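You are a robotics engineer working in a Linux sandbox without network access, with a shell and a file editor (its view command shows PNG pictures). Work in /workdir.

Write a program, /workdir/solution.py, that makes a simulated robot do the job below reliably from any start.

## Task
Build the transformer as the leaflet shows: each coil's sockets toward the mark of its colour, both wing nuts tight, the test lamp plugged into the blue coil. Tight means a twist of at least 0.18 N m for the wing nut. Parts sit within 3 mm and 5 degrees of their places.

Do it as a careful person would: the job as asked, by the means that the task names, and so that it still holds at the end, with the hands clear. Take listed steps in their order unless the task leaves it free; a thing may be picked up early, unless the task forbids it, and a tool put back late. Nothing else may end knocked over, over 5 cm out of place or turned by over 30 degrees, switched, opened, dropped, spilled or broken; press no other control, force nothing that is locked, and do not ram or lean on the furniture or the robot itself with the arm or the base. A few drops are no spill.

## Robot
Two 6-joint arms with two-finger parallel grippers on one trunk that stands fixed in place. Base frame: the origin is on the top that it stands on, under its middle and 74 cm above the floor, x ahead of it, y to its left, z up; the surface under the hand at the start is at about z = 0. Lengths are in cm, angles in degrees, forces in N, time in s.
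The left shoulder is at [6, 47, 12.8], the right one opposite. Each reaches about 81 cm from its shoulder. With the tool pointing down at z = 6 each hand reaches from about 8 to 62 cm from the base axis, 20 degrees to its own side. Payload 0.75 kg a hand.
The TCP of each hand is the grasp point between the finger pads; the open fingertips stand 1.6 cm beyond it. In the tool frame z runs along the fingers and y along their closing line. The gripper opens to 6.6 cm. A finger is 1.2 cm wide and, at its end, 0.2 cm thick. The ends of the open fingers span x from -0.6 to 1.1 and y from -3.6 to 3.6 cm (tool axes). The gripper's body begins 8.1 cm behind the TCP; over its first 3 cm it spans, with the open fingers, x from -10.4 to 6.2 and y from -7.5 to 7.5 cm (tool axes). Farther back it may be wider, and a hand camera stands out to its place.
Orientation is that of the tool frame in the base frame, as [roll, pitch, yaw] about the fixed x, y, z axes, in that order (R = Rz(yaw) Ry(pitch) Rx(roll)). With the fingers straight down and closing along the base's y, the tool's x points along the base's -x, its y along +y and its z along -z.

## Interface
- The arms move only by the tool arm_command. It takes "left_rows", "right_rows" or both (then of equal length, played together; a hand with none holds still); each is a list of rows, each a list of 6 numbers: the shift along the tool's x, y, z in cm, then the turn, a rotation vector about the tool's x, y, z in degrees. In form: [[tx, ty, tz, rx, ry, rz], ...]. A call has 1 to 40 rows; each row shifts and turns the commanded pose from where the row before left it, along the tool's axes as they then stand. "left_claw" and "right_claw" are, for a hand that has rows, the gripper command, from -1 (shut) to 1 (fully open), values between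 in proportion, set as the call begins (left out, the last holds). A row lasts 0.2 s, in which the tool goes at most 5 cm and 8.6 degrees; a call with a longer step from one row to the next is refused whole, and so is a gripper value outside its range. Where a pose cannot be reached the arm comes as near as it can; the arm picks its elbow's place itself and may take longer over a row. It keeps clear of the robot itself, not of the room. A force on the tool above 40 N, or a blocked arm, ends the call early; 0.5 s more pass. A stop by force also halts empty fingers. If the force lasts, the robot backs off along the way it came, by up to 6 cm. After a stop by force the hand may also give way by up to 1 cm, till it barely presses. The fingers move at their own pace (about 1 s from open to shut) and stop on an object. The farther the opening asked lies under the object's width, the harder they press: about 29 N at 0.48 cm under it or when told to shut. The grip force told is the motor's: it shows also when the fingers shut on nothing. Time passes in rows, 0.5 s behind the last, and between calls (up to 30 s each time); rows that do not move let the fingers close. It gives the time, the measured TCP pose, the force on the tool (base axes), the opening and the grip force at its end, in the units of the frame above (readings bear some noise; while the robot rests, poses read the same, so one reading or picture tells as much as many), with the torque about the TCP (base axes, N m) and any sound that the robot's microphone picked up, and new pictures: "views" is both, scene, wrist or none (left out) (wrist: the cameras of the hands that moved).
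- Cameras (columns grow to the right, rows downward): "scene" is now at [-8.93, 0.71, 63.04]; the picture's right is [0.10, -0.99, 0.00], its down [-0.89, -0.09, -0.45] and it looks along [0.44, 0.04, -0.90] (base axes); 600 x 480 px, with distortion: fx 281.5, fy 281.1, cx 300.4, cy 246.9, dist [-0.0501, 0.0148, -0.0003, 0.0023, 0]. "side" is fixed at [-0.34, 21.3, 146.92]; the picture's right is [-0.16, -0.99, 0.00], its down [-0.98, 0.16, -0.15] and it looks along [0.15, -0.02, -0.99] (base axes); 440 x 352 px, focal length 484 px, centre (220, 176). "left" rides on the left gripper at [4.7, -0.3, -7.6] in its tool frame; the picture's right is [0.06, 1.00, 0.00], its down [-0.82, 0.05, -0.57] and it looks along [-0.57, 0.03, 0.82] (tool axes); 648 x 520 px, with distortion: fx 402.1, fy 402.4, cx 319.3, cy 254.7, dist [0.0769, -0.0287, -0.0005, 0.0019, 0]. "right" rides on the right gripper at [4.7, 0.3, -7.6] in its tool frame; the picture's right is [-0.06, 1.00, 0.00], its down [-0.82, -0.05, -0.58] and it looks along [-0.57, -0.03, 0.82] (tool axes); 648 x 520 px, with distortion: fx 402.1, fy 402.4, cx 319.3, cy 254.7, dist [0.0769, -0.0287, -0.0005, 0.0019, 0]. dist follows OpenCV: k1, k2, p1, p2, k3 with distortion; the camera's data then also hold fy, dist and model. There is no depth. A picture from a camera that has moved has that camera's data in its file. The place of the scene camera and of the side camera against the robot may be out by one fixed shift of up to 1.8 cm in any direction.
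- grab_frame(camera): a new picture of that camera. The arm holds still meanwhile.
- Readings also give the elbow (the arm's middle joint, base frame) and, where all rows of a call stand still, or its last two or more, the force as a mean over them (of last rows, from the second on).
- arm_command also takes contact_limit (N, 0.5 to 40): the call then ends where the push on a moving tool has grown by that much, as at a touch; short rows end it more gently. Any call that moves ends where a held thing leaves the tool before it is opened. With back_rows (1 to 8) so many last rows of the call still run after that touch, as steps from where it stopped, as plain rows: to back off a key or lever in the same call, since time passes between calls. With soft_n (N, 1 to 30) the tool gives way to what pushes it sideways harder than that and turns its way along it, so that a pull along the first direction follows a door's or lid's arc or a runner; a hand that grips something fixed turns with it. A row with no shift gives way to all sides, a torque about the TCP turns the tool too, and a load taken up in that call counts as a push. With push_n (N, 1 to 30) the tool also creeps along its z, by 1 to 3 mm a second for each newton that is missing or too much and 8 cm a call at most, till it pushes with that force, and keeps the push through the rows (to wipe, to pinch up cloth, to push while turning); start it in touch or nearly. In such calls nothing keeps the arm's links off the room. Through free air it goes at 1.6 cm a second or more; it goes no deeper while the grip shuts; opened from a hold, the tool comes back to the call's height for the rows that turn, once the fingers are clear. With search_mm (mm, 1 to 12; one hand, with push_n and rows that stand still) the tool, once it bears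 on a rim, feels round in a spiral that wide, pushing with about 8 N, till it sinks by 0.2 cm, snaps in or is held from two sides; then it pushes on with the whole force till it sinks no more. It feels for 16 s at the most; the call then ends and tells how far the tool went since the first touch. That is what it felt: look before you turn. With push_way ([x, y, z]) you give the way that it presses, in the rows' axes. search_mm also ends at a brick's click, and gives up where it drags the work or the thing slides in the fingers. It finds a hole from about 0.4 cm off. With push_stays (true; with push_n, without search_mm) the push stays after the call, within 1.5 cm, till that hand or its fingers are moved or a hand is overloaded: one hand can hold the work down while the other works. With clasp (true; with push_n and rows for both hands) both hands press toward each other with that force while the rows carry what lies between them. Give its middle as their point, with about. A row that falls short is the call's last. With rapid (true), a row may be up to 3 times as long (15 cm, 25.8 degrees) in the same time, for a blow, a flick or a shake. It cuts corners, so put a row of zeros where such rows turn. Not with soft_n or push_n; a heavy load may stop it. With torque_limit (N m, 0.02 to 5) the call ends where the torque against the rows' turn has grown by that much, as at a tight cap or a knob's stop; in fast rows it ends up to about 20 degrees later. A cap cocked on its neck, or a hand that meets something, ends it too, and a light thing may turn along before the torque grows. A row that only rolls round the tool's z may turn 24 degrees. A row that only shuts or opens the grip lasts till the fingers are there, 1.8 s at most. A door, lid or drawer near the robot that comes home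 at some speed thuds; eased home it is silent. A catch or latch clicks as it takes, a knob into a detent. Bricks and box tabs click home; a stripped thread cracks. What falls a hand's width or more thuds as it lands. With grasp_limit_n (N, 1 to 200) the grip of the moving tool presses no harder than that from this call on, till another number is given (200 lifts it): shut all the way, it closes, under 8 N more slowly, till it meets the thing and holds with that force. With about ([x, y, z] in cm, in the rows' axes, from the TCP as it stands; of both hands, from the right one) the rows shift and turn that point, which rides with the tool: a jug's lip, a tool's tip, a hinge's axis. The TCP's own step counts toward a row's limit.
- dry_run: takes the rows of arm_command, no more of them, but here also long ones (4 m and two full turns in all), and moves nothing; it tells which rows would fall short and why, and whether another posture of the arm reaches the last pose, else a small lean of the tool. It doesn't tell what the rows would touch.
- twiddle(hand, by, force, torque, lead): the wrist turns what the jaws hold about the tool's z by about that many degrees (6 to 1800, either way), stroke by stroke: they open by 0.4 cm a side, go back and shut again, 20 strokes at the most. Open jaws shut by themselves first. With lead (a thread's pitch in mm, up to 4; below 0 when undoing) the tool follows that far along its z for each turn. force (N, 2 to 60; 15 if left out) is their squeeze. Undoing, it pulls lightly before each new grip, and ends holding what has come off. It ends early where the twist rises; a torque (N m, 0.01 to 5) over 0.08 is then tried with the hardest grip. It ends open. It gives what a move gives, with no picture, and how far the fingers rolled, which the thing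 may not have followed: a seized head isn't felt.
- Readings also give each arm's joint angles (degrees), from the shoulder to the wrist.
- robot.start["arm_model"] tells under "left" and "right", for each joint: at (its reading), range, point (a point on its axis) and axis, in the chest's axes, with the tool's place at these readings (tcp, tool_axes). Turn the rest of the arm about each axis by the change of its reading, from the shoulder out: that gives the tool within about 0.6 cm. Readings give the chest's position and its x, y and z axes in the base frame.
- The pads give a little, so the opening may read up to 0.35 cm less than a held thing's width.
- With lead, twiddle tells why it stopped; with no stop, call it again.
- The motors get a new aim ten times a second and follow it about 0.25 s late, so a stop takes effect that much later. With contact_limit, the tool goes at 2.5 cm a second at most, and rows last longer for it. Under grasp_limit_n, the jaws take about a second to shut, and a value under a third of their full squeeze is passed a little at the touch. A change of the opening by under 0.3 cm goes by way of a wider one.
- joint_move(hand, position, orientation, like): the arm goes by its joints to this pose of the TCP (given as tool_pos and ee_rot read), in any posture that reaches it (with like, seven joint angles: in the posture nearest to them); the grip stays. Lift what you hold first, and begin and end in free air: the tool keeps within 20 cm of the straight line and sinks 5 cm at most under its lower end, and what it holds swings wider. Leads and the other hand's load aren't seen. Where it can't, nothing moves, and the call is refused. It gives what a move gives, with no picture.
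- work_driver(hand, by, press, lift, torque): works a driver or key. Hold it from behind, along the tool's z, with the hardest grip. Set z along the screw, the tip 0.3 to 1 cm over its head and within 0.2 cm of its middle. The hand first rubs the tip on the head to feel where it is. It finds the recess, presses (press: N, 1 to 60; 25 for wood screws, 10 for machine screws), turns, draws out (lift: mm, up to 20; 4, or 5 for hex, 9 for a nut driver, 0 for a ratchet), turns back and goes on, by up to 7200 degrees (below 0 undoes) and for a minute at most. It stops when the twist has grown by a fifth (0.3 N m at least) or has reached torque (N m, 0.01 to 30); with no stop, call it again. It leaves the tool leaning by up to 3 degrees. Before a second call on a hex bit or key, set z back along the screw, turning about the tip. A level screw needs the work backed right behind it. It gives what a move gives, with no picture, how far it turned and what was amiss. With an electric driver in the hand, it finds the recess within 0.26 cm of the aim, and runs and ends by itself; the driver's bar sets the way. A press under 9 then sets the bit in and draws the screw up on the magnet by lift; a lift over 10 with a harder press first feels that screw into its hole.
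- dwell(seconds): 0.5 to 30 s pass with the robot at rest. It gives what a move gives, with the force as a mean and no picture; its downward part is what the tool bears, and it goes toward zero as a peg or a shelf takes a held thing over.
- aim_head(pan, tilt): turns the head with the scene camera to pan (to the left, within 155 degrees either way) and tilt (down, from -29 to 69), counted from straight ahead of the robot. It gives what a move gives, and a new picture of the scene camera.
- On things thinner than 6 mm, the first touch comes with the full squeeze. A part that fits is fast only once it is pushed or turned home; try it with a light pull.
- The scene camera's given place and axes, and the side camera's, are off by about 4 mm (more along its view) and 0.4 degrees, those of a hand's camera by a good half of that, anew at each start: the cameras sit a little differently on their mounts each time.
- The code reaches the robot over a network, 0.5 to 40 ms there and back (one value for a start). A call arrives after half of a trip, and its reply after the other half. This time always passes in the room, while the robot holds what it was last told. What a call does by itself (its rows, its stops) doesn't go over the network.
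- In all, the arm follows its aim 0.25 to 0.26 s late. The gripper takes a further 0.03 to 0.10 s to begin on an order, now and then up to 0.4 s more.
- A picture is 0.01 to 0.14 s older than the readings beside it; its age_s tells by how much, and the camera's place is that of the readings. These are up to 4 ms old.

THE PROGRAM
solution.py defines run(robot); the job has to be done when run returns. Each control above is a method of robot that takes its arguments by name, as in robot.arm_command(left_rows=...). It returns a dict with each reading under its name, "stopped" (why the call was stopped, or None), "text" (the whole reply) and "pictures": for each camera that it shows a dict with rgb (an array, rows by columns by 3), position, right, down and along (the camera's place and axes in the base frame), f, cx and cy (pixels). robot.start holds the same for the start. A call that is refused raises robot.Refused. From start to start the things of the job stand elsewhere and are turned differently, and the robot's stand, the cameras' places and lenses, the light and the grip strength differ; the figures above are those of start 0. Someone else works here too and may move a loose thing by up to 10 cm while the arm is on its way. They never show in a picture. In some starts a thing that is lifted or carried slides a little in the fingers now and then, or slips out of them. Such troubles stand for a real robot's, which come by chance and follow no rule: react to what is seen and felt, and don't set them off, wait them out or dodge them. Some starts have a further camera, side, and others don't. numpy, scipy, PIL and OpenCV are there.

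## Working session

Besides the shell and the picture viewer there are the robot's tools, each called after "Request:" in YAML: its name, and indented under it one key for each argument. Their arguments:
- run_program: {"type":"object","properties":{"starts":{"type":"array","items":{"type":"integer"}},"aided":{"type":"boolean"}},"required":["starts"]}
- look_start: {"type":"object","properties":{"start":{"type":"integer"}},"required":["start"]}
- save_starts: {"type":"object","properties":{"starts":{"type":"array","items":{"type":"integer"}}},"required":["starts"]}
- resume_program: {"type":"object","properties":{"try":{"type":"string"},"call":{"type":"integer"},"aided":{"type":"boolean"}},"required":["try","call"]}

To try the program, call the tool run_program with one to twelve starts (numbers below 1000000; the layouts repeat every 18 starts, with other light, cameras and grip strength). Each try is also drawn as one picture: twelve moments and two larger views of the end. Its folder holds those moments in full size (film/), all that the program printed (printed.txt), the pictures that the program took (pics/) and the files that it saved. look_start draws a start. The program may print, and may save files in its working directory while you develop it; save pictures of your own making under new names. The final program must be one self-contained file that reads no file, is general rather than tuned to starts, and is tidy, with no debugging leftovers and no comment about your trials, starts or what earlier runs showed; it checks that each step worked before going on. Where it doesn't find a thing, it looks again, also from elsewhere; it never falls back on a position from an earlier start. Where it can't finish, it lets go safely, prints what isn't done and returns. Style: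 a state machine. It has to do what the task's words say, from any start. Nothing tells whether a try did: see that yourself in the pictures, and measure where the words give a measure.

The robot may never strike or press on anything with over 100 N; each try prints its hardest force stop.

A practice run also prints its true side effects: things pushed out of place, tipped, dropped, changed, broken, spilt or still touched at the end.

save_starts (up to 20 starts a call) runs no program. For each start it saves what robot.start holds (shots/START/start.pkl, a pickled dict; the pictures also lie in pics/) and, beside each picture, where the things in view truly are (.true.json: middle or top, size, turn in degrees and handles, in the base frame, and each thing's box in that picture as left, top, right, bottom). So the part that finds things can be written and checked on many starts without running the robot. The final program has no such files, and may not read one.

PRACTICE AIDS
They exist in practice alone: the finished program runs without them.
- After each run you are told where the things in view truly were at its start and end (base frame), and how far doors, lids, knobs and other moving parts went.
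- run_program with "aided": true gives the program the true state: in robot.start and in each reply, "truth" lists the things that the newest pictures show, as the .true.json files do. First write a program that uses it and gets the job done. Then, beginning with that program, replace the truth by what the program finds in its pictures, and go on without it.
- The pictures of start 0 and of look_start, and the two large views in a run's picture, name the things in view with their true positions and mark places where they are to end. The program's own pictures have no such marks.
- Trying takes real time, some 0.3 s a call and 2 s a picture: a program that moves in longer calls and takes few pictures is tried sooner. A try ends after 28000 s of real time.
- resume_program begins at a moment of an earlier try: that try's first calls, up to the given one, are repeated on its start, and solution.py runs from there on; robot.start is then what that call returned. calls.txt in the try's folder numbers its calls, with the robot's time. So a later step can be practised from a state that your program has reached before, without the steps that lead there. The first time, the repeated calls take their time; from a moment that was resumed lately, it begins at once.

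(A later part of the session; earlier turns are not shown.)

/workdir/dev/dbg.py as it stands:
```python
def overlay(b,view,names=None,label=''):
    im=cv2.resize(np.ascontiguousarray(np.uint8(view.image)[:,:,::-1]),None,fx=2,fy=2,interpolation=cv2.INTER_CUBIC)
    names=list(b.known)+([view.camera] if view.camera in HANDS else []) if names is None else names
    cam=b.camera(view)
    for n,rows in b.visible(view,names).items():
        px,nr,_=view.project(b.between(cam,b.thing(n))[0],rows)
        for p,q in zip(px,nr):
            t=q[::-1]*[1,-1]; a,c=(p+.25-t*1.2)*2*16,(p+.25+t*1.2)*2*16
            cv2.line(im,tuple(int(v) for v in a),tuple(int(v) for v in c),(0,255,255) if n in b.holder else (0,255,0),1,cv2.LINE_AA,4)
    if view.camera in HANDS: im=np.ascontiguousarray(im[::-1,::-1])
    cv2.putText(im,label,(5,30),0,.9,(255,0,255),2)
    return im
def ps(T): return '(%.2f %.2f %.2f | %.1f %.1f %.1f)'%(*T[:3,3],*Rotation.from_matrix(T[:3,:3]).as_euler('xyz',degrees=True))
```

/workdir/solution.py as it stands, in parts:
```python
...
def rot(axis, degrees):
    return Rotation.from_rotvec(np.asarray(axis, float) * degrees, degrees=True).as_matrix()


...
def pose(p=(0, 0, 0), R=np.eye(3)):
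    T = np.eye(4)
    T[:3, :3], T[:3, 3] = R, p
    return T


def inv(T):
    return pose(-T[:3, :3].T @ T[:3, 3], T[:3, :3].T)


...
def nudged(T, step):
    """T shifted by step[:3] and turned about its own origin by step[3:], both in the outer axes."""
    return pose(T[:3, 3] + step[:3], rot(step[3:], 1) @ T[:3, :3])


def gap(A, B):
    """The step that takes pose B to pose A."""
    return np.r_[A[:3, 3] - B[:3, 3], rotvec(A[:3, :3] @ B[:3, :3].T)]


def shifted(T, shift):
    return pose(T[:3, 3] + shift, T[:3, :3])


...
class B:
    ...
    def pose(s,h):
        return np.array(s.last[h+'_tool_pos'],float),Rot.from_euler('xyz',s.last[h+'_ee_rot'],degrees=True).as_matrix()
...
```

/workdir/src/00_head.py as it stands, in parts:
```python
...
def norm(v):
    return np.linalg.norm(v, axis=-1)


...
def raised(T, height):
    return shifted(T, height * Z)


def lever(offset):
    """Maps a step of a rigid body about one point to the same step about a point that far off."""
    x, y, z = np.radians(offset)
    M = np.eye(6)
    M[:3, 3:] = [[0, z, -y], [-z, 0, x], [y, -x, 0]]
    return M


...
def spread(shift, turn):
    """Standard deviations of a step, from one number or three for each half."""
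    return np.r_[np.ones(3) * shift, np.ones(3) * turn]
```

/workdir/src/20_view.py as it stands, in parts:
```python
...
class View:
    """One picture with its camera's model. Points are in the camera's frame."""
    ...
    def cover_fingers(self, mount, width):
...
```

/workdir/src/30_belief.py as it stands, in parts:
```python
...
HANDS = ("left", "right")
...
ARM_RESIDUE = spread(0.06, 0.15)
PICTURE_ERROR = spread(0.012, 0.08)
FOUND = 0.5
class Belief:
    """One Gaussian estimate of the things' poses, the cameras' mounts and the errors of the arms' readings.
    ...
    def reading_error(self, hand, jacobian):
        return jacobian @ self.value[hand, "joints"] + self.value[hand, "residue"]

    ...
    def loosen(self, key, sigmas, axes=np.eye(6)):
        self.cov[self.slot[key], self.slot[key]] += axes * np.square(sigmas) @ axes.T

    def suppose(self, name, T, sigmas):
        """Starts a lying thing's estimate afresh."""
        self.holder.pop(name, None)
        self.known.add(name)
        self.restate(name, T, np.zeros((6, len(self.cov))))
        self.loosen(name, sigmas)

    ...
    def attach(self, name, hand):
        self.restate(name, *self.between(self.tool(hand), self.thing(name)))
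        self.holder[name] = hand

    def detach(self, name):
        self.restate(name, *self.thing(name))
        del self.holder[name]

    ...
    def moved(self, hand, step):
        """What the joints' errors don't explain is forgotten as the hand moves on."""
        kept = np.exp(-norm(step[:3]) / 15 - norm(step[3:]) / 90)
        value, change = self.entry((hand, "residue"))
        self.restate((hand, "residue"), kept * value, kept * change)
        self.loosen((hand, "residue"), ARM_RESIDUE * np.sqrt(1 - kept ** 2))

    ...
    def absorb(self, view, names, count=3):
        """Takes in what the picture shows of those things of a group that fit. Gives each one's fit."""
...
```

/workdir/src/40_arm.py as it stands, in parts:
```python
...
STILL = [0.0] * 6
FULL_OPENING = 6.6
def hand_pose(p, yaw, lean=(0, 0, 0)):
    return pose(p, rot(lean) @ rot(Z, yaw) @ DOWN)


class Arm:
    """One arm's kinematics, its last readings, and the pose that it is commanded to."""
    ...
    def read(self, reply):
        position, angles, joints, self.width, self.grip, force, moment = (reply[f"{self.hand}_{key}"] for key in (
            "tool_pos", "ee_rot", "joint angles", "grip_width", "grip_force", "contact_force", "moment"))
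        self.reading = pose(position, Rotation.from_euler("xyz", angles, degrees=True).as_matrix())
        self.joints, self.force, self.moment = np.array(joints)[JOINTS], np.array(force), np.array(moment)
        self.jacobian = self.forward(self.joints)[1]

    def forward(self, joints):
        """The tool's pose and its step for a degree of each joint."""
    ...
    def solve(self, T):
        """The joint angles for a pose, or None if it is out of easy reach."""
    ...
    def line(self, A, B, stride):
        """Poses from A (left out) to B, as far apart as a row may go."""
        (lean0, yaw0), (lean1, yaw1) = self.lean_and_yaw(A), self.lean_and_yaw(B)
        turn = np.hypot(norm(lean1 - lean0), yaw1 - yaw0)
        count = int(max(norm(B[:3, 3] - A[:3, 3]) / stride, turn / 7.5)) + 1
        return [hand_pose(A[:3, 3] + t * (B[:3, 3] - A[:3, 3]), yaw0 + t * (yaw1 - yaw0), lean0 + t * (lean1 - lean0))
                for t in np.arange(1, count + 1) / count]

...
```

View /tmp/v/a.png

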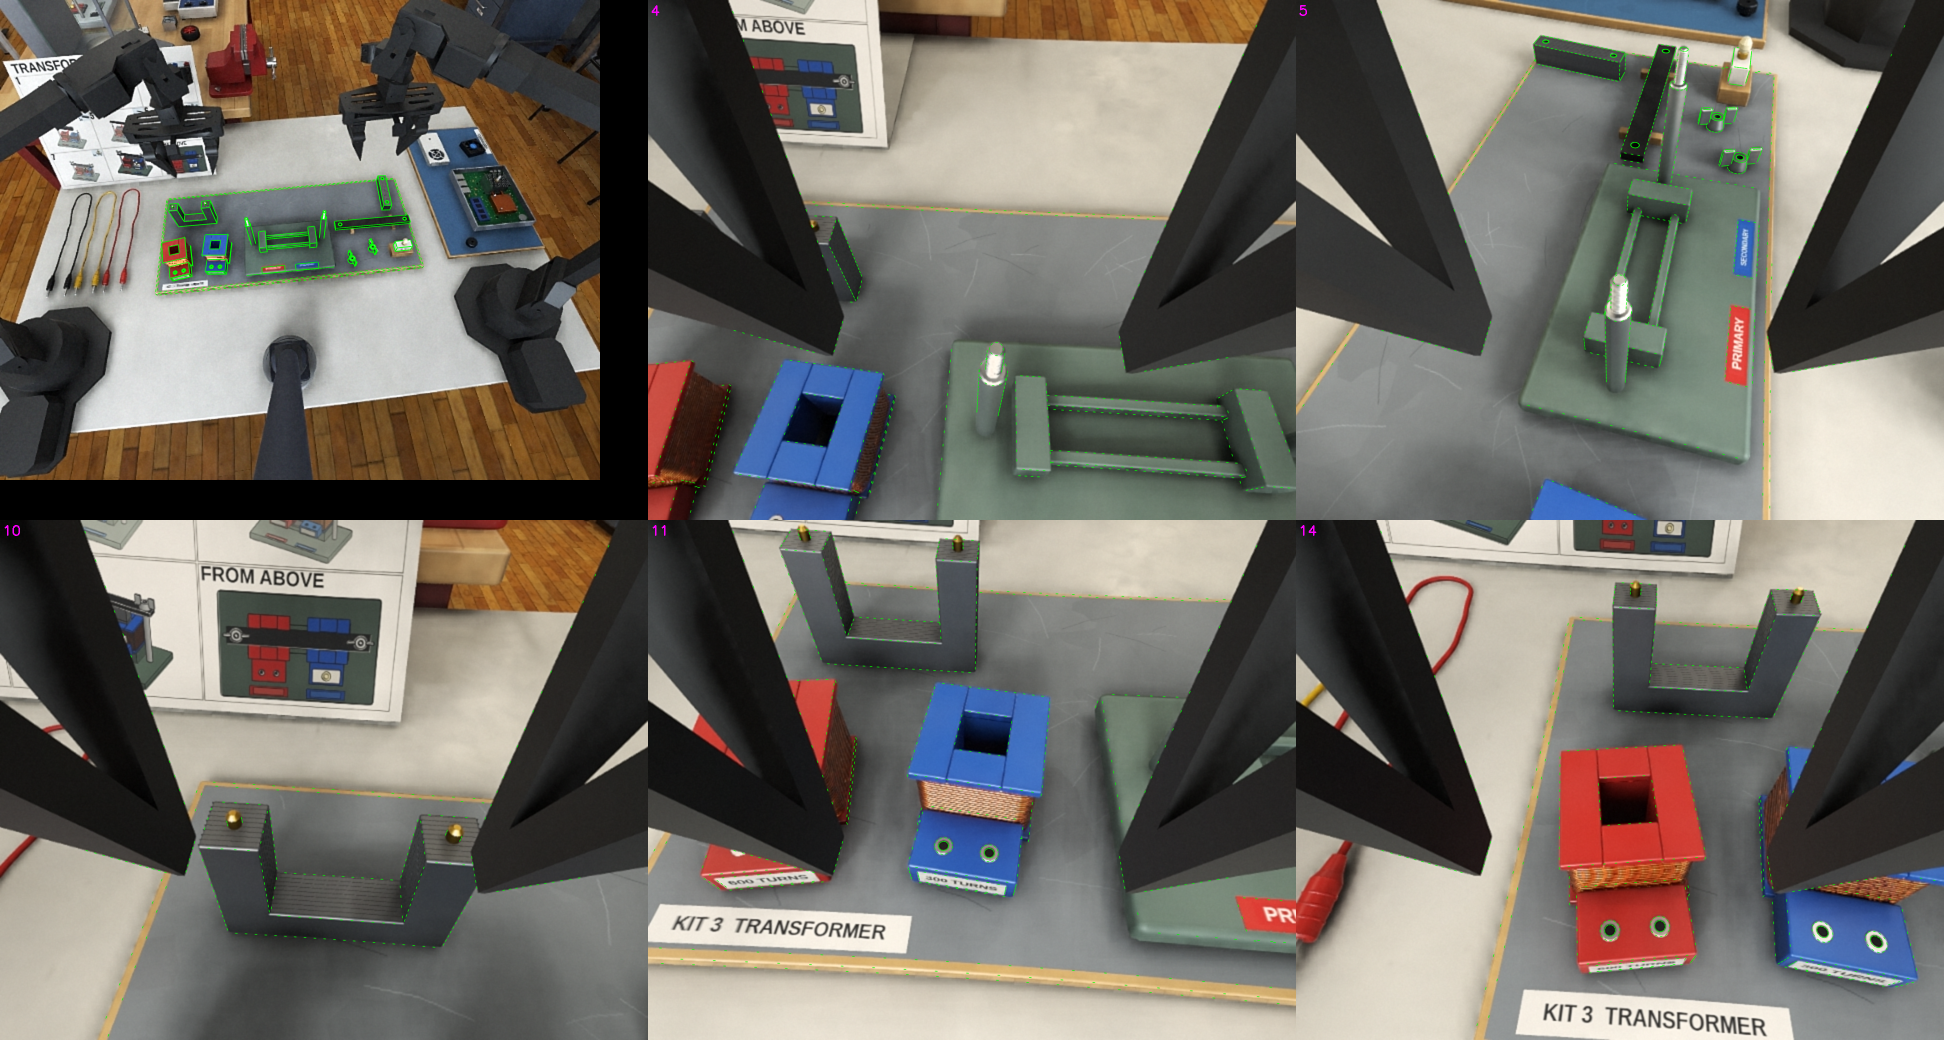

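```bash
cd /workdir; cat >> src/40_arm.py <<'E'

    def learn(self, asked, moved):
        """Corrects the leads at which the joints break loose, after a step in free air."""
        went = np.abs(moved) > 0.1
        way = np.where(went, moved, asked)
        surplus = self.lead() - np.where(way > 0, *self.friction)
        self.friction += 0.5 * surplus * (went | (surplus * asked > 0))


class Trouble(Exception):
    """A step didn't work."""


class Rig:
    """The robot as the job uses it. Poses are true ones, as the belief has them."""

    def __init__(self, robot):
        self.robot = robot
        self.arms = {hand: Arm(hand, robot.start) for hand in HANDS}
        views = {hand: View(hand, robot.start["pictures"][hand]) for hand in HANDS}
        self.belief = Belief(self.arms, {hand: inv(self.arms[hand].reading) @ views[hand].told for hand in HANDS})
        for hand in HANDS:
            self.belief.absorb(views[hand], [hand])

    def call(self, control, **arguments):
        reply = getattr(self.robot, control)(**arguments)
        for hand, arm in self.arms.items():
            before = arm.reading
            arm.read(reply)
            self.belief.moved(hand, gap(arm.reading, before))
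        return reply

    def picture(self, camera):
        view = View(camera, self.robot.grab_frame(camera=camera)["pictures"][camera])
        if camera in HANDS:
            view.cover_fingers(self.belief.value[camera, "mount"], self.arms[camera].width)
        return view

    def look(self, camera, unsure=()):
        return self.belief.observe(self.picture(camera), unsure)

    def send(self, hand, poses, pause=1, opening=None, **options):
        """Commands poses as the readings have them. Gives why the arm was stopped, or None."""
        arm = self.arms[hand]
        if opening is not None:
            options[hand + "_claw"] = float(np.clip(2 * opening / FULL_OPENING - 1, -1, 1))
        rows = (arm.rows(poses) if poses else []) + [STILL] * pause
        for first in range(0, len(rows), 40):
            stopped = self.call("arm_command", **{hand + "_rows": rows[first:first + 40]}, **options)["stopped"]
            if stopped:
                arm.command = arm.reading
                return stopped
        return None

    def aim(self, hand, goal):
        """The reading at which the tool truly stands at a goal."""
        arm = self.arms[hand]
        joints = arm.solve(goal)
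        return nudged(goal, -self.belief.reading_error(hand, arm.jacobian if joints is None else arm.forward(joints)[1]))

    def go(self, hand, *goals, stride=3.0, opening=None):
        arm = self.arms[hand]
        poses = [arm.command]
        for goal in goals:
            poses += arm.line(poses[-1], nudged(self.aim(hand, goal), arm.jacobian @ arm.friction.mean(0)), stride)
        stopped = self.send(hand, poses[1:], opening=opening)
        if stopped:
            raise Trouble(f"the {hand} arm was stopped: {stopped}")

    def step(self, hand, goal, point, weights, free=True):
        """One short move with the joints' friction allowed for. Joints that would add more scatter than they help stay."""
        arm, tool = self.arms[hand], self.belief[hand]
        measure = weights[:, None] * lever(point - tool[:3, 3])
        effect, error = measure @ arm.jacobian, measure @ gap(goal, tool)
        choices = []
        for used in itertools.product((0, 1), repeat=6):
            A = effect * used
            asked = np.linalg.solve(A.T @ A + 1e-5 * np.eye(6), A.T @ error)
            choices.append((norm(A @ asked - error) ** 2 + 0.1 ** 2 * (A * A).sum(), asked))
        asked = min(choices, key=lambda choice: choice[0])[1]
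        lead = np.where(asked == 0, arm.friction.mean(0), asked + np.where(asked > 0, *arm.friction))
        before, target = arm.reading, nudged(arm.reading, arm.jacobian @ lead)
        stopped = self.send(hand, arm.line(arm.command, target, 0.6))
        if stopped:
            raise Trouble(f"the {hand} arm was stopped: {stopped}")
        if free:
            arm.learn(asked, np.linalg.solve(arm.jacobian, gap(arm.reading, before)))

    def miss(self, hand, goal, point, weights):
        tool = self.belief[hand]
        return norm(weights * (lever(point - tool[:3, 3]) @ gap(goal, tool)))

    def settle(self, hand, goal, point, weights, tolerance, tries=8):
        for _ in range(tries):
            if self.miss(hand, goal, point, weights) < tolerance:
                return True
            self.step(hand, goal, point, weights)
        return False
E
python - <<'E'
import re
p='/workdir/src/30_belief.py'; s=open(p).read()
s=s.replace('''        self.loosen((hand, "residue"), ARM_RESIDUE * np.sqrt(1 - kept ** 2))''','''        self.loosen((hand, "residue"), ARM_RESIDUE * np.sqrt(1 - kept ** 2) + READING_NOISE * step.any())''')
s=s.replace('''PICTURE_ERROR =''','''READING_NOISE = spread(0.012, 0.02)
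PICTURE_ERROR =''')
open(p,'w').write(s)
E
cat > dev/harness.py <<'E'

# ---- dev harness
import pickle, base64, time as _time
np.set_printoptions(suppress=True, linewidth=220, precision=2)
class Spy:
    def __init__(s, robot, n=0):
        s.r, s.start, s.Refused, s.n, s.log, s.truth, s.rig = robot, robot.start, robot.Refused, n, [], robot.start.get('truth'), None
    def __getattr__(s, k):
        def f(**a):
            r = getattr(s.r, k)(**a); s.n += 1
            if r.get('truth'): s.truth = r['truth']
            s.log.append((s.n, k, a, {q: v for q, v in r.items() if q != 'pictures'}, {h: x.command for h, x in s.rig.arms.items()} if s.rig else None))
            if k not in ('grab_frame', 'aim_head', 'dry_run'):
                h = a.get('hand') or ('left' if 'left_rows' in a else 'right')
                extra = [l for l in r['text'].split('\n') if not l.startswith(('left_', 'right_', 'chest', 'head', 'time_s')) and l.strip()]
                print('  #%d %.0fs %s %s p%s F%s M%s w%.2f g%.0f %s %s' % (s.n, r['time_s'], k[:7], h[0], r[h + '_tool_pos'], r[h + '_contact_force'], r[h + '_moment'], r[h + '_grip_width'], r[h + '_grip_force'], r['stopped'] or '', extra or ''))
            return r
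        return f
TRUE = {'iron core': 'core', 'iron yoke': 'yoke', 'test lamp': 'lamp', 'core stand': 'stand', 'red coil': 0, 'blue coil': 0, 'clamp bar': 0, 'wing nut': 0}
def truth(spy, *names):
    for t in spy.truth or []:
        if t['name'] in TRUE and (not names or (TRUE[t['name']] or t['name']) in names): print('   TRUE', t['name'], t['centre'], t['yaw'], t['tilt'], t['foot_top_z'])
def watch(rig):
    spy = rig.robot; spy.rig = rig
    old = Belief.observe
    def observe(b, view, *a, **k):
        f = old(b, view, *a, **k)
        print('  #%d look %s' % (spy.n, view.camera), ' '.join('%s %.2f/%d' % (n, *v) for n, v in f.items()), *['| %s %s' % (n, ps(b.value[n])) for n in b.holder])
        cv2.imwrite('o%04d.jpg' % spy.n, overlay(b, view, label=str(spy.n)), [1, 88])
        return f
    Belief.observe = observe
def dump(rig, tag, **more):
    b = rig.belief
    pickle.dump(dict(n=rig.robot.n, arms={h: a.__dict__ for h, a in rig.arms.items()}, belief={k: v for k, v in b.__dict__.items() if k != 'arms'}, more=more), open('s%04d.pkl' % rig.robot.n, 'wb'))
    print('== STATE', rig.robot.n, tag)
def restore(robot):
    d = pickle.loads(base64.b64decode(STATE))
    rig = Rig.__new__(Rig); rig.robot = Spy(robot, d['n']); rig.arms = {}
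    for h in HANDS:
        rig.arms[h] = Arm.__new__(Arm); rig.arms[h].__dict__.update(d['arms'][h])
    rig.belief = Belief.__new__(Belief); rig.belief.__dict__.update(d['belief']); rig.belief.arms = rig.arms
    return rig, d['more']
def run(robot):
    rig, more = restore(robot) if STATE else (Rig(Spy(robot)), None)
    watch(rig)
    try: main(rig, more)
    finally:
        pickle.dump(rig.robot.log, open('log.pkl', 'wb')); print('cpu', _time.process_time())
E
cat > dev/mk.py <<'E'
#!/usr/bin/env python
"""mk.py tail [run call]: dev build; mk.py final"""
import sys,glob,base64
src=''.join(open(f).read()+'\n\n' for f in sorted(glob.glob('/workdir/src/*.py'))).rstrip()+'\n'
import re
src=re.sub(r'\n{4,}','\n\n\n',src)
if sys.argv[1]!='final':
    state=None
    if len(sys.argv)>2: state=base64.b64encode(open(glob.glob(f'/workdir/runs/{sys.argv[2]}*/s{int(sys.argv[3]):04d}.pkl')[0],'rb').read())
    src+=open('/workdir/dev/dbg.py').read()+open('/workdir/dev/harness.py').read()+open(f'/workdir/dev/{sys.argv[1]}.py').read()+f'\nSTATE={state!r}\n'
compile(src,'s','exec'); open('/workdir/solution.py','w').write(src); print(len(src.split('\n')),'lines')
E
cat > dev/x1.py <<'E'
T0=dict([('stand',(26.6,-2,2.8,0)),('board',(30.6,-2,1,0)),('core',(35.6,19.5,1,0)),('red coil',(25.8,23,1,8)),('blue coil',(26.1,14,1,-6)),('yoke',(38.4,-27.5,1,86)),('clamp bar',(29.8,-22.5,1.8,0)),('first nut',(20.9,-16,1,110)),('second nut',(23.3,-21.2,1,110)),('lamp',(22.1,-27.5,2.65,0))])
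def main(rig,more):
    b=rig.belief; spy=rig.robot; h='left'; arm=rig.arms[h]
    for n,(x,y,z,yaw) in T0.items(): b.suppose(n,pose([x,y,z],rot(Z,yaw)),spread([1,1,.03],[.1,.1,4]))
    b.observe(View('scene',spy.start['pictures']['scene']))
    rig.go('right',hand_pose([26,-26,24],0))
    rig.go(h,hand_pose([26,12,19],-80)); rig.look(h)
    G=hand_pose([0,LIMB,5.7],0)
    rig.go(h,raised(b['core']@G,7)); rig.look(h,['core'])
    rig.go(h,raised(b['core']@G,3),opening=4.0); rig.look(h,['core'])
    W=spread([1,1,.5],[.05,.05,.05])
    rig.go(h,b['core']@G,stride=1); g=b['core']@G
    rig.settle(h,g,g[:3,3],W,.1); rig.look(h,['core']); dump(rig,'before close')
    rig.send(h,[],pause=4,opening=0)
    b.attach('core',h); b.loosen('core',spread(.1,1.5)); rig.look(h,['core']); truth(spy,'core')
    rig.go(h,raised(b[h],2.5),stride=1); b.loosen('core',spread(.1,3)); rig.look(h,['core']); truth(spy,'core'); print(ps(b['core']))
    rig.go(h,raised(b[h],11)); 
    rig.go(h,raised(b['stand'],11)@inv(b.value['core'])); b.loosen('core',spread(.05,1)); rig.look(h,['core']); truth(spy,'core'); print(ps(b['core']))
    rig.go(h,shifted(b['stand'],[0,-.6,5])@inv(b.value['core']),stride=1.5); b.loosen('core',spread(.05,1)); rig.look(h,['core']); print(ps(inv(b['stand'])@b['core']))
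    dump(rig,'hover')
    W=spread([1,1,.3],[.08,.05,.08])
    for z in (2.5,2.5,2.1,1.7,1.3,1.0,.7,.4,.1,-.2,-.5):
        g=raised(b['stand'],z)
        if z>2.2 or z==1.0:
            rig.settle(h,g@inv(b.value['core']),g[:3,3],W,.05); b.loosen('core',spread(.02,.3)); rig.look(h,['core'])
        else: rig.step(h,g@inv(b.value['core']),g[:3,3],W,z>0)
        print(z,ps(inv(b['stand'])@b['core']),arm.friction.mean(0),arm.lead())
    b.loosen('core',spread(.05,1)); rig.look(h,['core']); print(ps(inv(b['stand'])@b['core'])); dump(rig,'down')
    b.detach('core'); rig.send(h,[],pause=3,opening=2.5); b.loosen('core',spread(.05,1)); rig.look(h,['core'])
    rig.go(h,shifted(b[h],[0,-.1,2.5]),raised(b[h],9),stride=1.5); rig.send(h,[],opening=6.6,pause=3); b.loosen('core',spread(.05,1)); rig.look(h,['core']); print(ps(inv(b['stand'])@b['core'])); truth(spy)
    dump(rig,'core done')
E
python dev/mk.py x1
```

```text
1004 lines
```

Request:
run_program:
  starts: [2]
  aided: true

```text
start 2: the program ran to its end; ended at 61 s after 60 calls; force stops 0; side effects: none; picture: runs/007_start2/film.png
truly, at the start (base frame, cm): iron core middle [35.6, 19.5, 4.6], turned -90.0 degrees; red coil middle [24.5, 22.8, 3.1], turned -82.0 degrees; blue coil middle [24.8, 14.1, 3.1], turned -96.0 degrees; iron yoke middle [38.4, -27.5, 2.0], turned -4.0 degrees; clamp bar middle [29.8, -22.5, 2.2], turned -90.0 degrees; wing nut middle [20.9, -16.0, 2.0], turned -160.0 degrees; wing nut middle [23.3, -21.2, 2.0], turned -160.0 degrees; test lamp middle [22.1, -27.5, 3.8], turned -90.0 degrees; core stand middle [25.3, -2.0, 7.2], turned -90.0 degrees; grey work board middle [30.6, -2.0, 1.3], turned -90.0 degrees; red patch lead middle [37.0, 38.0, 0.2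]; red banana plug middle [22.0, 36.0, 0.6], turned 94.0 degrees; knurled nut middle [21.9, -44.5, 1.7], turned 180.0 degrees; red banana plug middle [22.0, 40.0, 0.6], turned 117.0 degrees; transformer leaflet middle [60.6, 36.5, 13.3], turned -90.0 degrees; yellow banana plug middle [22.0, 42.4, 0.6], turned -95.0 degrees
truly, at the end (base frame, cm): iron core middle [26.6, -2.1, 6.4], turned -90.0 degrees; red coil middle [24.5, 22.8, 3.1], turned -82.0 degrees; blue coil middle [24.8, 14.1, 3.1], turned -96.0 degrees; iron yoke middle [38.4, -27.5, 2.0], turned -4.0 degrees; clamp bar middle [29.8, -22.5, 2.2], turned -90.0 degrees; wing nut middle [20.9, -16.0, 2.0], turned -160.0 degrees; wing nut middle [23.3, -21.2, 2.0], turned -160.0 degrees; test lamp middle [22.1, -27.5, 3.8], turned -90.0 degrees; core stand middle [25.3, -2.0, 7.2], turned -90.0 degrees; grey work board middle [30.6, -2.0, 1.3], turned -90.0 degrees; knurled nut middle [21.9, -44.5, 1.7], turned 180.0 degrees; class computer middle [34.1, -54.0, 3.7], turned 0.0 degrees; repair board middle [40.1, -50.5, 0.5], turned 0.0 degrees; red banana plug middle [22.0, 36.0, 0.6], turned 94.0 degrees; air duct middle [52.3, -45.0, 1.7], turned 0.0 degrees; red patch lead middle [37.0, 38.0, 0.2]
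0.26 -0.17  0.11]
  #51 53s arm_com l p[26.04, 1.37, 9.09] F[-3.3, 6.0, -5.1] M[-0.09, -0.04, 0.07] w1.97 g30  ["left joints allow a turn about the tool's z of: [240.0, -100.0]"]
0.4 (-0.02 0.03 0.34 | 0.4 -0.8 -0.1) [-0.1  -0.69 -0.06  0.33  0.01  0.07] [-0.16 -0.19 -0.08  0.36 -0.03 -0.3 ]
  #52 54s arm_com l p[26.11, 1.29, 8.97] F[-2.5, 3.0, -2.9] M[0.15, -0.01, 0.03] w1.97 g30  ["left joints allow a turn about the tool's z of: [240.0, -100.0]"]
0.1 (0.05 -0.06 0.22 | 0.3 -0.8 -0.1) [-0.1  -0.67  0.16  0.33  0.01  0.07] [-0.05 -0.12  0.05  0.29 -0.26  0.13]
  #53 55s arm_com l p[26.12, 1.31, 8.85] F[-3.2, 4.5, -2.2] M[-0.35, -0.08, 0.01] w1.97 g30  ["left joints allow a turn about the tool's z of: [240.0, -100.0]"]
-0.2 (0.05 -0.03 0.10 | 0.4 -0.7 0.0) [-0.1  -0.67  0.16  0.33  0.01  0.07] [-0.06  0.15  0.12  0.28  0.04 -0.33]
  #54 56s arm_com l p[26.16, 1.32, 8.7] F[3.4, -5.5, 7.1] M[0.41, 0.14, -0.05] w1.97 g30  ["left joints allow a turn about the tool's z of: [240.0, -100.0]"]
-0.5 (0.11 -0.06 -0.03 | 0.0 -0.9 0.0) [-0.1  -0.67  0.16  0.33  0.01  0.07] [-0.07 -0.43  0.98  0.78 -0.75  0.1 ]
  #55 look left stand 0.81/48 board 0.80/7 blue coil 0.84/10 core 0.75/52 | core (-0.12 -3.71 5.74 | 179.9 0.6 -179.7)
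(0.08 -0.09 0.03 | -0.3 -0.4 -0.3)
== STATE 55 down
  #56 57s arm_com l p[26.03, 1.31, 8.45] F[1.5, -5.3, 1.0] M[0.21, 0.04, -0.04] w2.46 g0  ["left joints allow a turn about the tool's z of: [240.0, -100.0]"]
  #57 look left stand 0.81/48 board 0.81/8 blue coil 0.86/9 core 0.78/58
  #58 60s arm_com l p[26.0, 1.36, 16.88] F[0.3, 0.8, -3.6] M[-0.12, -0.1, 0.05] w2.46 g0  ["left joints allow a turn about the tool's z of: [240.0, -100.0]"]
  #59 61s arm_com l p[25.97, 1.34, 16.95] F[0.0, 0.0, -2.6] M[-0.11, -0.11, 0.0] w6.58 g0  ["left joints allow a turn about the tool's z of: [240.0, -100.0]"]
  #60 look left stand 0.73/88 board 0.85/21 blue coil 0.85/74 clamp bar 0.88/10 core 0.71/94
(0.04 -0.07 -0.03 | -0.1 0.3 0.3)
   TRUE iron core [26.6, -2.1, 6.4] -90.0 0 [2.8, 10.0]
   TRUE red coil [24.5, 22.8, 3.1] -82.0 0 [1.0, 5.2]
   TRUE blue coil [24.8, 14.1, 3.1] -96.0 0 [1.0, 5.2]
   TRUE iron yoke [38.4, -27.5, 2.0] -4.0 0 [1.0, 3.0]
   TRUE clamp bar [29.8, -22.5, 2.2] -90.0 0 [1.8, 2.6]
   TRUE wing nut [20.9, -16.0, 2.0] -160.0 0 [1.0, 3.0]
   TRUE wing nut [23.3, -21.2, 2.0] -160.0 0 [1.0, 3.0]
   TRUE test lamp [22.1, -27.5, 3.8] -90.0 0 [1.3, 6.2]
   TRUE core stand [25.3, -2.0, 7.2] -90.0 0 [1.0, 13.4]
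== STATE 60 core done
cpu 5.046923531
```

```bash
cd /workdir; cat $(ls -d runs/* | tail -1)/printed.txt
```

```text
  #0 look scene stand 0.72/334 board 0.81/127 red coil 0.72/176 blue coil 0.71/176 clamp bar 0.60/104 core 0.73/125 yoke 0.46/96 lamp 0.91/37 first nut 0.47/79 second nut 0.41/78
  #1 2s arm_com r p[25.81, -25.77, 23.84] F[3.8, 4.3, 2.5] M[-0.07, 0.14, -0.01] w6.59 g0  ["right joints allow a turn about the tool's z of: [120.0, -220.0]"]
  #2 5s arm_com l p[26.12, 12.03, 18.72] F[4.6, -7.3, 1.5] M[0.17, 0.04, 0.0] w6.59 g0  ["left joints allow a turn about the tool's z of: [150.0, -190.0]"]
  #3 look left stand 0.81/324 board 0.83/61 blue coil 0.95/94 clamp bar 0.87/88 core 0.71/48 yoke 0.83/96 lamp 0.57/28 first nut 0.70/77 second nut 0.69/79
  #4 9s arm_com l p[35.55, 22.71, 14.08] F[3.2, -3.1, 2.1] M[0.14, 0.11, -0.03] w6.59 g0  ["left joints allow a turn about the tool's z of: [210.0, -130.0]"]
  #5 look left board 0.88/19 core 0.68/95
  #6 10s arm_com l p[35.44, 22.83, 10.44] F[0.1, -0.9, 2.6] M[0.14, 0.09, -0.03] w4.00 g0  ["left joints allow a turn about the tool's z of: [210.0, -130.0]"]
  #7 look left board 0.87/12 core 0.71/106
  #8 12s arm_com l p[35.64, 22.67, 7.48] F[0.9, 0.3, 2.2] M[0.14, 0.1, -0.05] w4.00 g0  ["left joints allow a turn about the tool's z of: [210.0, -130.0]"]
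  #9 13s arm_com l p[35.43, 22.94, 6.82] F[-4.4, 3.2, -0.6] M[-0.05, -0.19, -0.03] w4.00 g0  ["left joints allow a turn about the tool's z of: [210.0, -130.0]"]
  #10 look left board 0.89/12 core 0.77/68
== STATE 10 before close
  #11 15s arm_com l p[35.37, 22.94, 6.77] F[-4.0, 3.6, -0.4] M[-0.34, -0.16, 0.0] w1.97 g30  ["left joints allow a turn about the tool's z of: [210.0, -130.0]"]
  #12 look left board 0.89/9 core 0.70/57 | core (-0.15 -3.74 5.69 | 179.6 1.1 180.0)
   TRUE iron core [35.6, 19.6, 4.6] -90.0 0 [1.0, 8.2]
  #13 17s arm_com l p[34.97, 23.19, 8.03] F[2.1, -2.1, -10.6] M[0.18, -0.16, -0.01] w1.97 g30  ["left joints allow a turn about the tool's z of: [210.0, -130.0]"]
  #14 look left board 0.87/8 core 0.80/56 | core (-0.15 -3.71 5.69 | 179.9 1.1 179.9)
   TRUE iron core [35.2, 19.9, 5.7] -90.0 2 [2.0, 9.4]
(34.92 20.04 2.17 | 1.2 1.0 0.2)
  #15 18s arm_com l p[34.75, 23.4, 17.65] F[0.7, -0.8, -9.8] M[0.11, -0.12, 0.01] w1.97 g30  ["left joints allow a turn about the tool's z of: [210.0, -130.0]"]
  #16 21s arm_com l p[25.97, 1.54, 19.25] F[-5.6, 10.6, -9.1] M[0.02, -0.06, -0.03] w1.97 g30  ["left joints allow a turn about the tool's z of: [240.0, -100.0]"]
  #17 look left stand 0.77/110 board 0.61/8 red coil 0.85/5 blue coil 0.89/80 core 0.76/57 | core (-0.16 -3.69 5.71 | -179.9 1.1 180.0)
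   TRUE iron core [26.4, -1.9, 16.9] -90.0 1 [13.2, 20.6]
(26.26 -1.76 13.29 | 1.0 -0.2 0.1)
  #18 23s arm_com l p[26.2, 0.96, 13.61] F[0.9, -1.8, -3.0] M[0.36, 0.0, -0.03] w1.97 g31  ["left joints allow a turn about the tool's z of: [240.0, -100.0]"]
  #19 look left stand 0.78/73 board 0.81/7 blue coil 0.77/40 core 0.73/57 | core (-0.16 -3.69 5.72 | -179.8 1.1 180.0)
(0.14 -0.45 4.86 | 0.3 -0.5 0.4)
== STATE 19 hover
  #20 25s arm_com l p[25.95, 1.4, 10.63] F[4.7, -9.2, -2.4] M[0.32, 0.07, 0.01] w1.97 g30  ["left joints allow a turn about the tool's z of: [240.0, -100.0]"]
  #21 26s arm_com l p[25.87, 1.38, 10.67] F[0.9, -3.0, -8.1] M[-0.03, 0.06, 0.04] w1.97 g30  ["left joints allow a turn about the tool's z of: [240.0, -100.0]"]
  #22 27s arm_com l p[26.09, 1.49, 10.93] F[3.8, -9.4, -6.3] M[0.22, 0.09, -0.02] w1.97 g30  ["left joints allow a turn about the tool's z of: [240.0, -100.0]"]
  #23 28s arm_com l p[26.05, 1.26, 11.1] F[5.8, -12.8, -5.4] M[0.37, 0.03, 0.03] w1.97 g30  ["left joints allow a turn about the tool's z of: [240.0, -100.0]"]
  #24 28s arm_com l p[26.01, 1.41, 11.15] F[4.7, -11.3, -6.4] M[0.03, 0.02, 0.02] w1.97 g30  ["left joints allow a turn about the tool's z of: [240.0, -100.0]"]
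  #25 30s arm_com l p[26.0, 1.43, 11.19] F[5.4, -10.9, -6.9] M[-0.02, -0.01, 0.02] w1.97 g30  ["left joints allow a turn about the tool's z of: [240.0, -100.0]"]
  #26 30s arm_com l p[26.0, 1.41, 11.11] F[4.9, -10.0, -4.9] M[0.36, 0.03, -0.01] w1.97 g30  ["left joints allow a turn about the tool's z of: [240.0, -100.0]"]
  #27 32s arm_com l p[26.0, 1.45, 11.19] F[4.0, -10.5, -5.8] M[0.32, 0.03, -0.01] w1.97 g30  ["left joints allow a turn about the tool's z of: [240.0, -100.0]"]
  #28 look left stand 0.79/62 board 0.81/7 blue coil 0.74/27 core 0.69/57 | core (-0.16 -3.70 5.72 | -179.9 1.1 180.0)
2.5 (0.01 0.08 2.43 | 0.3 -1.4 0.1) [-0.1  -1.63 -0.14  0.49  0.05  0.  ] [-0.08 -2.15 -0.2   0.49  0.    0.17]
  #29 33s arm_com l p[26.01, 1.41, 11.2] F[3.6, -7.1, -4.8] M[0.38, 0.03, 0.02] w1.97 g30  ["left joints allow a turn about the tool's z of: [240.0, -100.0]"]
  #30 34s arm_com l p[26.01, 1.41, 11.21] F[3.5, -8.1, -5.6] M[0.36, 0.02, -0.05] w1.97 g31  ["left joints allow a turn about the tool's z of: [240.0, -100.0]"]
  #31 35s arm_com l p[26.01, 1.41, 11.23] F[2.0, -6.6, -7.1] M[0.23, -0.05, 0.0] w1.97 g30  ["left joints allow a turn about the tool's z of: [240.0, -100.0]"]
  #32 36s arm_com l p[25.99, 1.4, 11.26] F[3.3, -6.3, -6.2] M[0.17, 0.0, -0.02] w1.97 g30  ["left joints allow a turn about the tool's z of: [240.0, -100.0]"]
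  #33 36s arm_com l p[25.99, 1.41, 11.28] F[2.9, -4.6, -6.1] M[0.21, -0.04, -0.06] w1.97 g30  ["left joints allow a turn about the tool's z of: [240.0, -100.0]"]
  #34 38s arm_com l p[25.99, 1.41, 11.3] F[1.9, -4.7, -8.1] M[0.19, -0.07, 0.02] w1.97 g30  ["left joints allow a turn about the tool's z of: [240.0, -100.0]"]
  #35 38s arm_com l p[26.01, 1.43, 11.32] F[2.4, -7.5, -6.9] M[0.2, -0.05, 0.0] w1.97 g30  ["left joints allow a turn about the tool's z of: [240.0, -100.0]"]
  #36 39s arm_com l p[26.01, 1.44, 11.33] F[3.2, -7.7, -5.6] M[0.2, -0.02, -0.02] w1.97 g30  ["left joints allow a turn about the tool's z of: [240.0, -100.0]"]
  #37 look left stand 0.78/64 board 0.79/7 blue coil 0.80/26 core 0.65/57 | core (-0.16 -3.69 5.72 | -179.9 1.1 179.9)
2.5 (0.03 0.04 2.60 | -0.0 -1.4 0.0) [-0.1  -1.63 -0.36  0.49  0.38  0.21] [-0.1  -1.6  -0.37  0.49  0.38  0.21]
  #38 41s arm_com l p[25.91, 1.29, 11.33] F[1.9, -4.9, -3.7] M[0.37, 0.06, 0.02] w1.97 g30  ["left joints allow a turn about the tool's z of: [240.0, -100.0]"]
2.1 (-0.08 -0.15 2.62 | -0.5 -1.3 0.3) [-0.1  -1.34 -0.36  0.39  0.45 -0.01] [-0.15 -0.52 -0.4   0.57  0.24  0.02]
  #39 42s arm_com l p[25.99, 1.54, 11.01] F[-4.2, 6.8, -6.1] M[0.05, 0.02, 0.05] w1.97 g30  ["left joints allow a turn about the tool's z of: [240.0, -100.0]"]
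1.7 (-0.01 0.20 2.24 | 0.5 -1.1 0.2) [-0.1  -1.08 -0.14  0.4  -0.01 -0.01] [-0.01 -0.3  -0.25  0.14 -0.2   0.05]
  #40 43s arm_com l p[26.06, 1.31, 10.63] F[0.5, 0.3, -1.7] M[0.38, 0.05, -0.05] w1.97 g30  ["left joints allow a turn about the tool's z of: [240.0, -100.0]"]
1.3 (0.02 -0.07 1.89 | 0.1 -0.9 0.0) [-0.1  -0.77 -0.14  0.33 -0.02  0.05] [-0.01  0.06 -0.16  0.54 -0.3  -0.15]
  #41 44s arm_com l p[26.03, 1.39, 9.77] F[1.4, -5.5, -3.2] M[0.27, 0.11, 0.01] w1.97 g30  ["left joints allow a turn about the tool's z of: [240.0, -100.0]"]
  #42 45s arm_com l p[26.03, 1.39, 9.76] F[2.0, -4.0, -4.1] M[0.22, 0.04, 0.0] w1.97 g30  ["left joints allow a turn about the tool's z of: [240.0, -100.0]"]
  #43 46s arm_com l p[26.02, 1.39, 9.76] F[2.6, -5.4, -4.5] M[0.23, 0.12, -0.03] w1.97 g30  ["left joints allow a turn about the tool's z of: [240.0, -100.0]"]
  #44 47s arm_com l p[26.02, 1.39, 9.75] F[3.1, -5.5, -4.2] M[0.21, 0.1, -0.04] w1.97 g30  ["left joints allow a turn about the tool's z of: [240.0, -100.0]"]
  #45 48s arm_com l p[26.02, 1.39, 9.75] F[2.5, -5.0, -4.6] M[0.26, 0.12, -0.01] w1.97 g30  ["left joints allow a turn about the tool's z of: [240.0, -100.0]"]
  #46 48s arm_com l p[26.02, 1.39, 9.74] F[2.2, -4.5, -5.0] M[0.25, 0.08, 0.0] w1.97 g30  ["left joints allow a turn about the tool's z of: [240.0, -100.0]"]
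  #47 50s arm_com l p[26.01, 1.4, 9.74] F[1.6, -4.1, -4.8] M[0.24, 0.13, -0.02] w1.97 g30  ["left joints allow a turn about the tool's z of: [240.0, -100.0]"]
  #48 50s arm_com l p[26.01, 1.4, 9.73] F[2.0, -4.7, -4.6] M[0.24, 0.07, 0.01] w1.97 g29  ["left joints allow a turn about the tool's z of: [240.0, -100.0]"]
  #49 look left stand 0.77/56 board 0.81/7 blue coil 0.79/18 core 0.71/57 | core (-0.16 -3.70 5.73 | -179.9 1.0 180.0)
1.0 (-0.02 0.02 1.00 | 0.0 -1.0 0.1) [-0.1  -0.77 -0.06  0.33 -0.08  0.19] [-0.1  -0.78 -0.07  0.33 -0.07  0.19]
  #50 52s arm_com l p[26.1, 1.33, 9.6] F[-0.4, 0.3, -3.6] M[0.36, 0.09, -0.02] w1.97 g30  ["left joints allow a turn about the tool's z of: [240.0, -100.0]"]
0.7 (0.08 -0.07 0.88 | -0.2 -1.0 0.3) [-0.1  -0.67 -0.06  0.33  0.01  0.19] [-0.01 -0.04 -0.1   0.26 -0.17  0.11]
  #51 53s arm_com l p[26.04, 1.37, 9.09] F[-3.3, 6.0, -5.1] M[-0.09, -0.04, 0.07] w1.97 g30  ["left joints allow a turn about the tool's z of: [240.0, -100.0]"]
0.4 (-0.02 0.03 0.34 | 0.4 -0.8 -0.1) [-0.1  -0.69 -0.06  0.33  0.01  0.07] [-0.16 -0.19 -0.08  0.36 -0.03 -0.3 ]
  #52 54s arm_com l p[26.11, 1.29, 8.97] F[-2.5, 3.0, -2.9] M[0.15, -0.01, 0.03] w1.97 g30  ["left joints allow a turn about the tool's z of: [240.0, -100.0]"]
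0.1 (0.05 -0.06 0.22 | 0.3 -0.8 -0.1) [-0.1  -0.67  0.16  0.33  0.01  0.07] [-0.05 -0.12  0.05  0.29 -0.26  0.13]
  #53 55s arm_com l p[26.12, 1.31, 8.85] F[-3.2, 4.5, -2.2] M[-0.35, -0.08, 0.01] w1.97 g30  ["left joints allow a turn about the tool's z of: [240.0, -100.0]"]
-0.2 (0.05 -0.03 0.10 | 0.4 -0.7 0.0) [-0.1  -0.67  0.16  0.33  0.01  0.07] [-0.06  0.15  0.12  0.28  0.04 -0.33]
  #54 56s arm_com l p[26.16, 1.32, 8.7] F[3.4, -5.5, 7.1] M[0.41, 0.14, -0.05] w1.97 g30  ["left joints allow a turn about the tool's z of: [240.0, -100.0]"]
-0.5 (0.11 -0.06 -0.03 | 0.0 -0.9 0.0) [-0.1  -0.67  0.16  0.33  0.01  0.07] [-0.07 -0.43  0.98  0.78 -0.75  0.1 ]
  #55 look left stand 0.81/48 board 0.80/7 blue coil 0.84/10 core 0.75/52 | core (-0.12 -3.71 5.74 | 179.9 0.6 -179.7)
(0.08 -0.09 0.03 | -0.3 -0.4 -0.3)
== STATE 55 down
  #56 57s arm_com l p[26.03, 1.31, 8.45] F[1.5, -5.3, 1.0] M[0.21, 0.04, -0.04] w2.46 g0  ["left joints allow a turn about the tool's z of: [240.0, -100.0]"]
  #57 look left stand 0.81/48 board 0.81/8 blue coil 0.86/9 core 0.78/58
  #58 60s arm_com l p[26.0, 1.36, 16.88] F[0.3, 0.8, -3.6] M[-0.12, -0.1, 0.05] w2.46 g0  ["left joints allow a turn about the tool's z of: [240.0, -100.0]"]
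  #59 61s arm_com l p[25.97, 1.34, 16.95] F[0.0, 0.0, -2.6] M[-0.11, -0.11, 0.0] w6.58 g0  ["left joints allow a turn about the tool's z of: [240.0, -100.0]"]
  #60 look left stand 0.73/88 board 0.85/21 blue coil 0.85/74 clamp bar 0.88/10 core 0.71/94
(0.04 -0.07 -0.03 | -0.1 0.3 0.3)
   TRUE iron core [26.6, -2.1, 6.4] -90.0 0 [2.8, 10.0]
   TRUE red coil [24.5, 22.8, 3.1] -82.0 0 [1.0, 5.2]
   TRUE blue coil [24.8, 14.1, 3.1] -96.0 0 [1.0, 5.2]
   TRUE iron yoke [38.4, -27.5, 2.0] -4.0 0 [1.0, 3.0]
   TRUE clamp bar [29.8, -22.5, 2.2] -90.0 0 [1.8, 2.6]
   TRUE wing nut [20.9, -16.0, 2.0] -160.0 0 [1.0, 3.0]
   TRUE wing nut [23.3, -21.2, 2.0] -160.0 0 [1.0, 3.0]
   TRUE test lamp [22.1, -27.5, 3.8] -90.0 0 [1.3, 6.2]
   TRUE core stand [25.3, -2.0, 7.2] -90.0 0 [1.0, 13.4]
== STATE 60 core done
cpu 5.046923531
```

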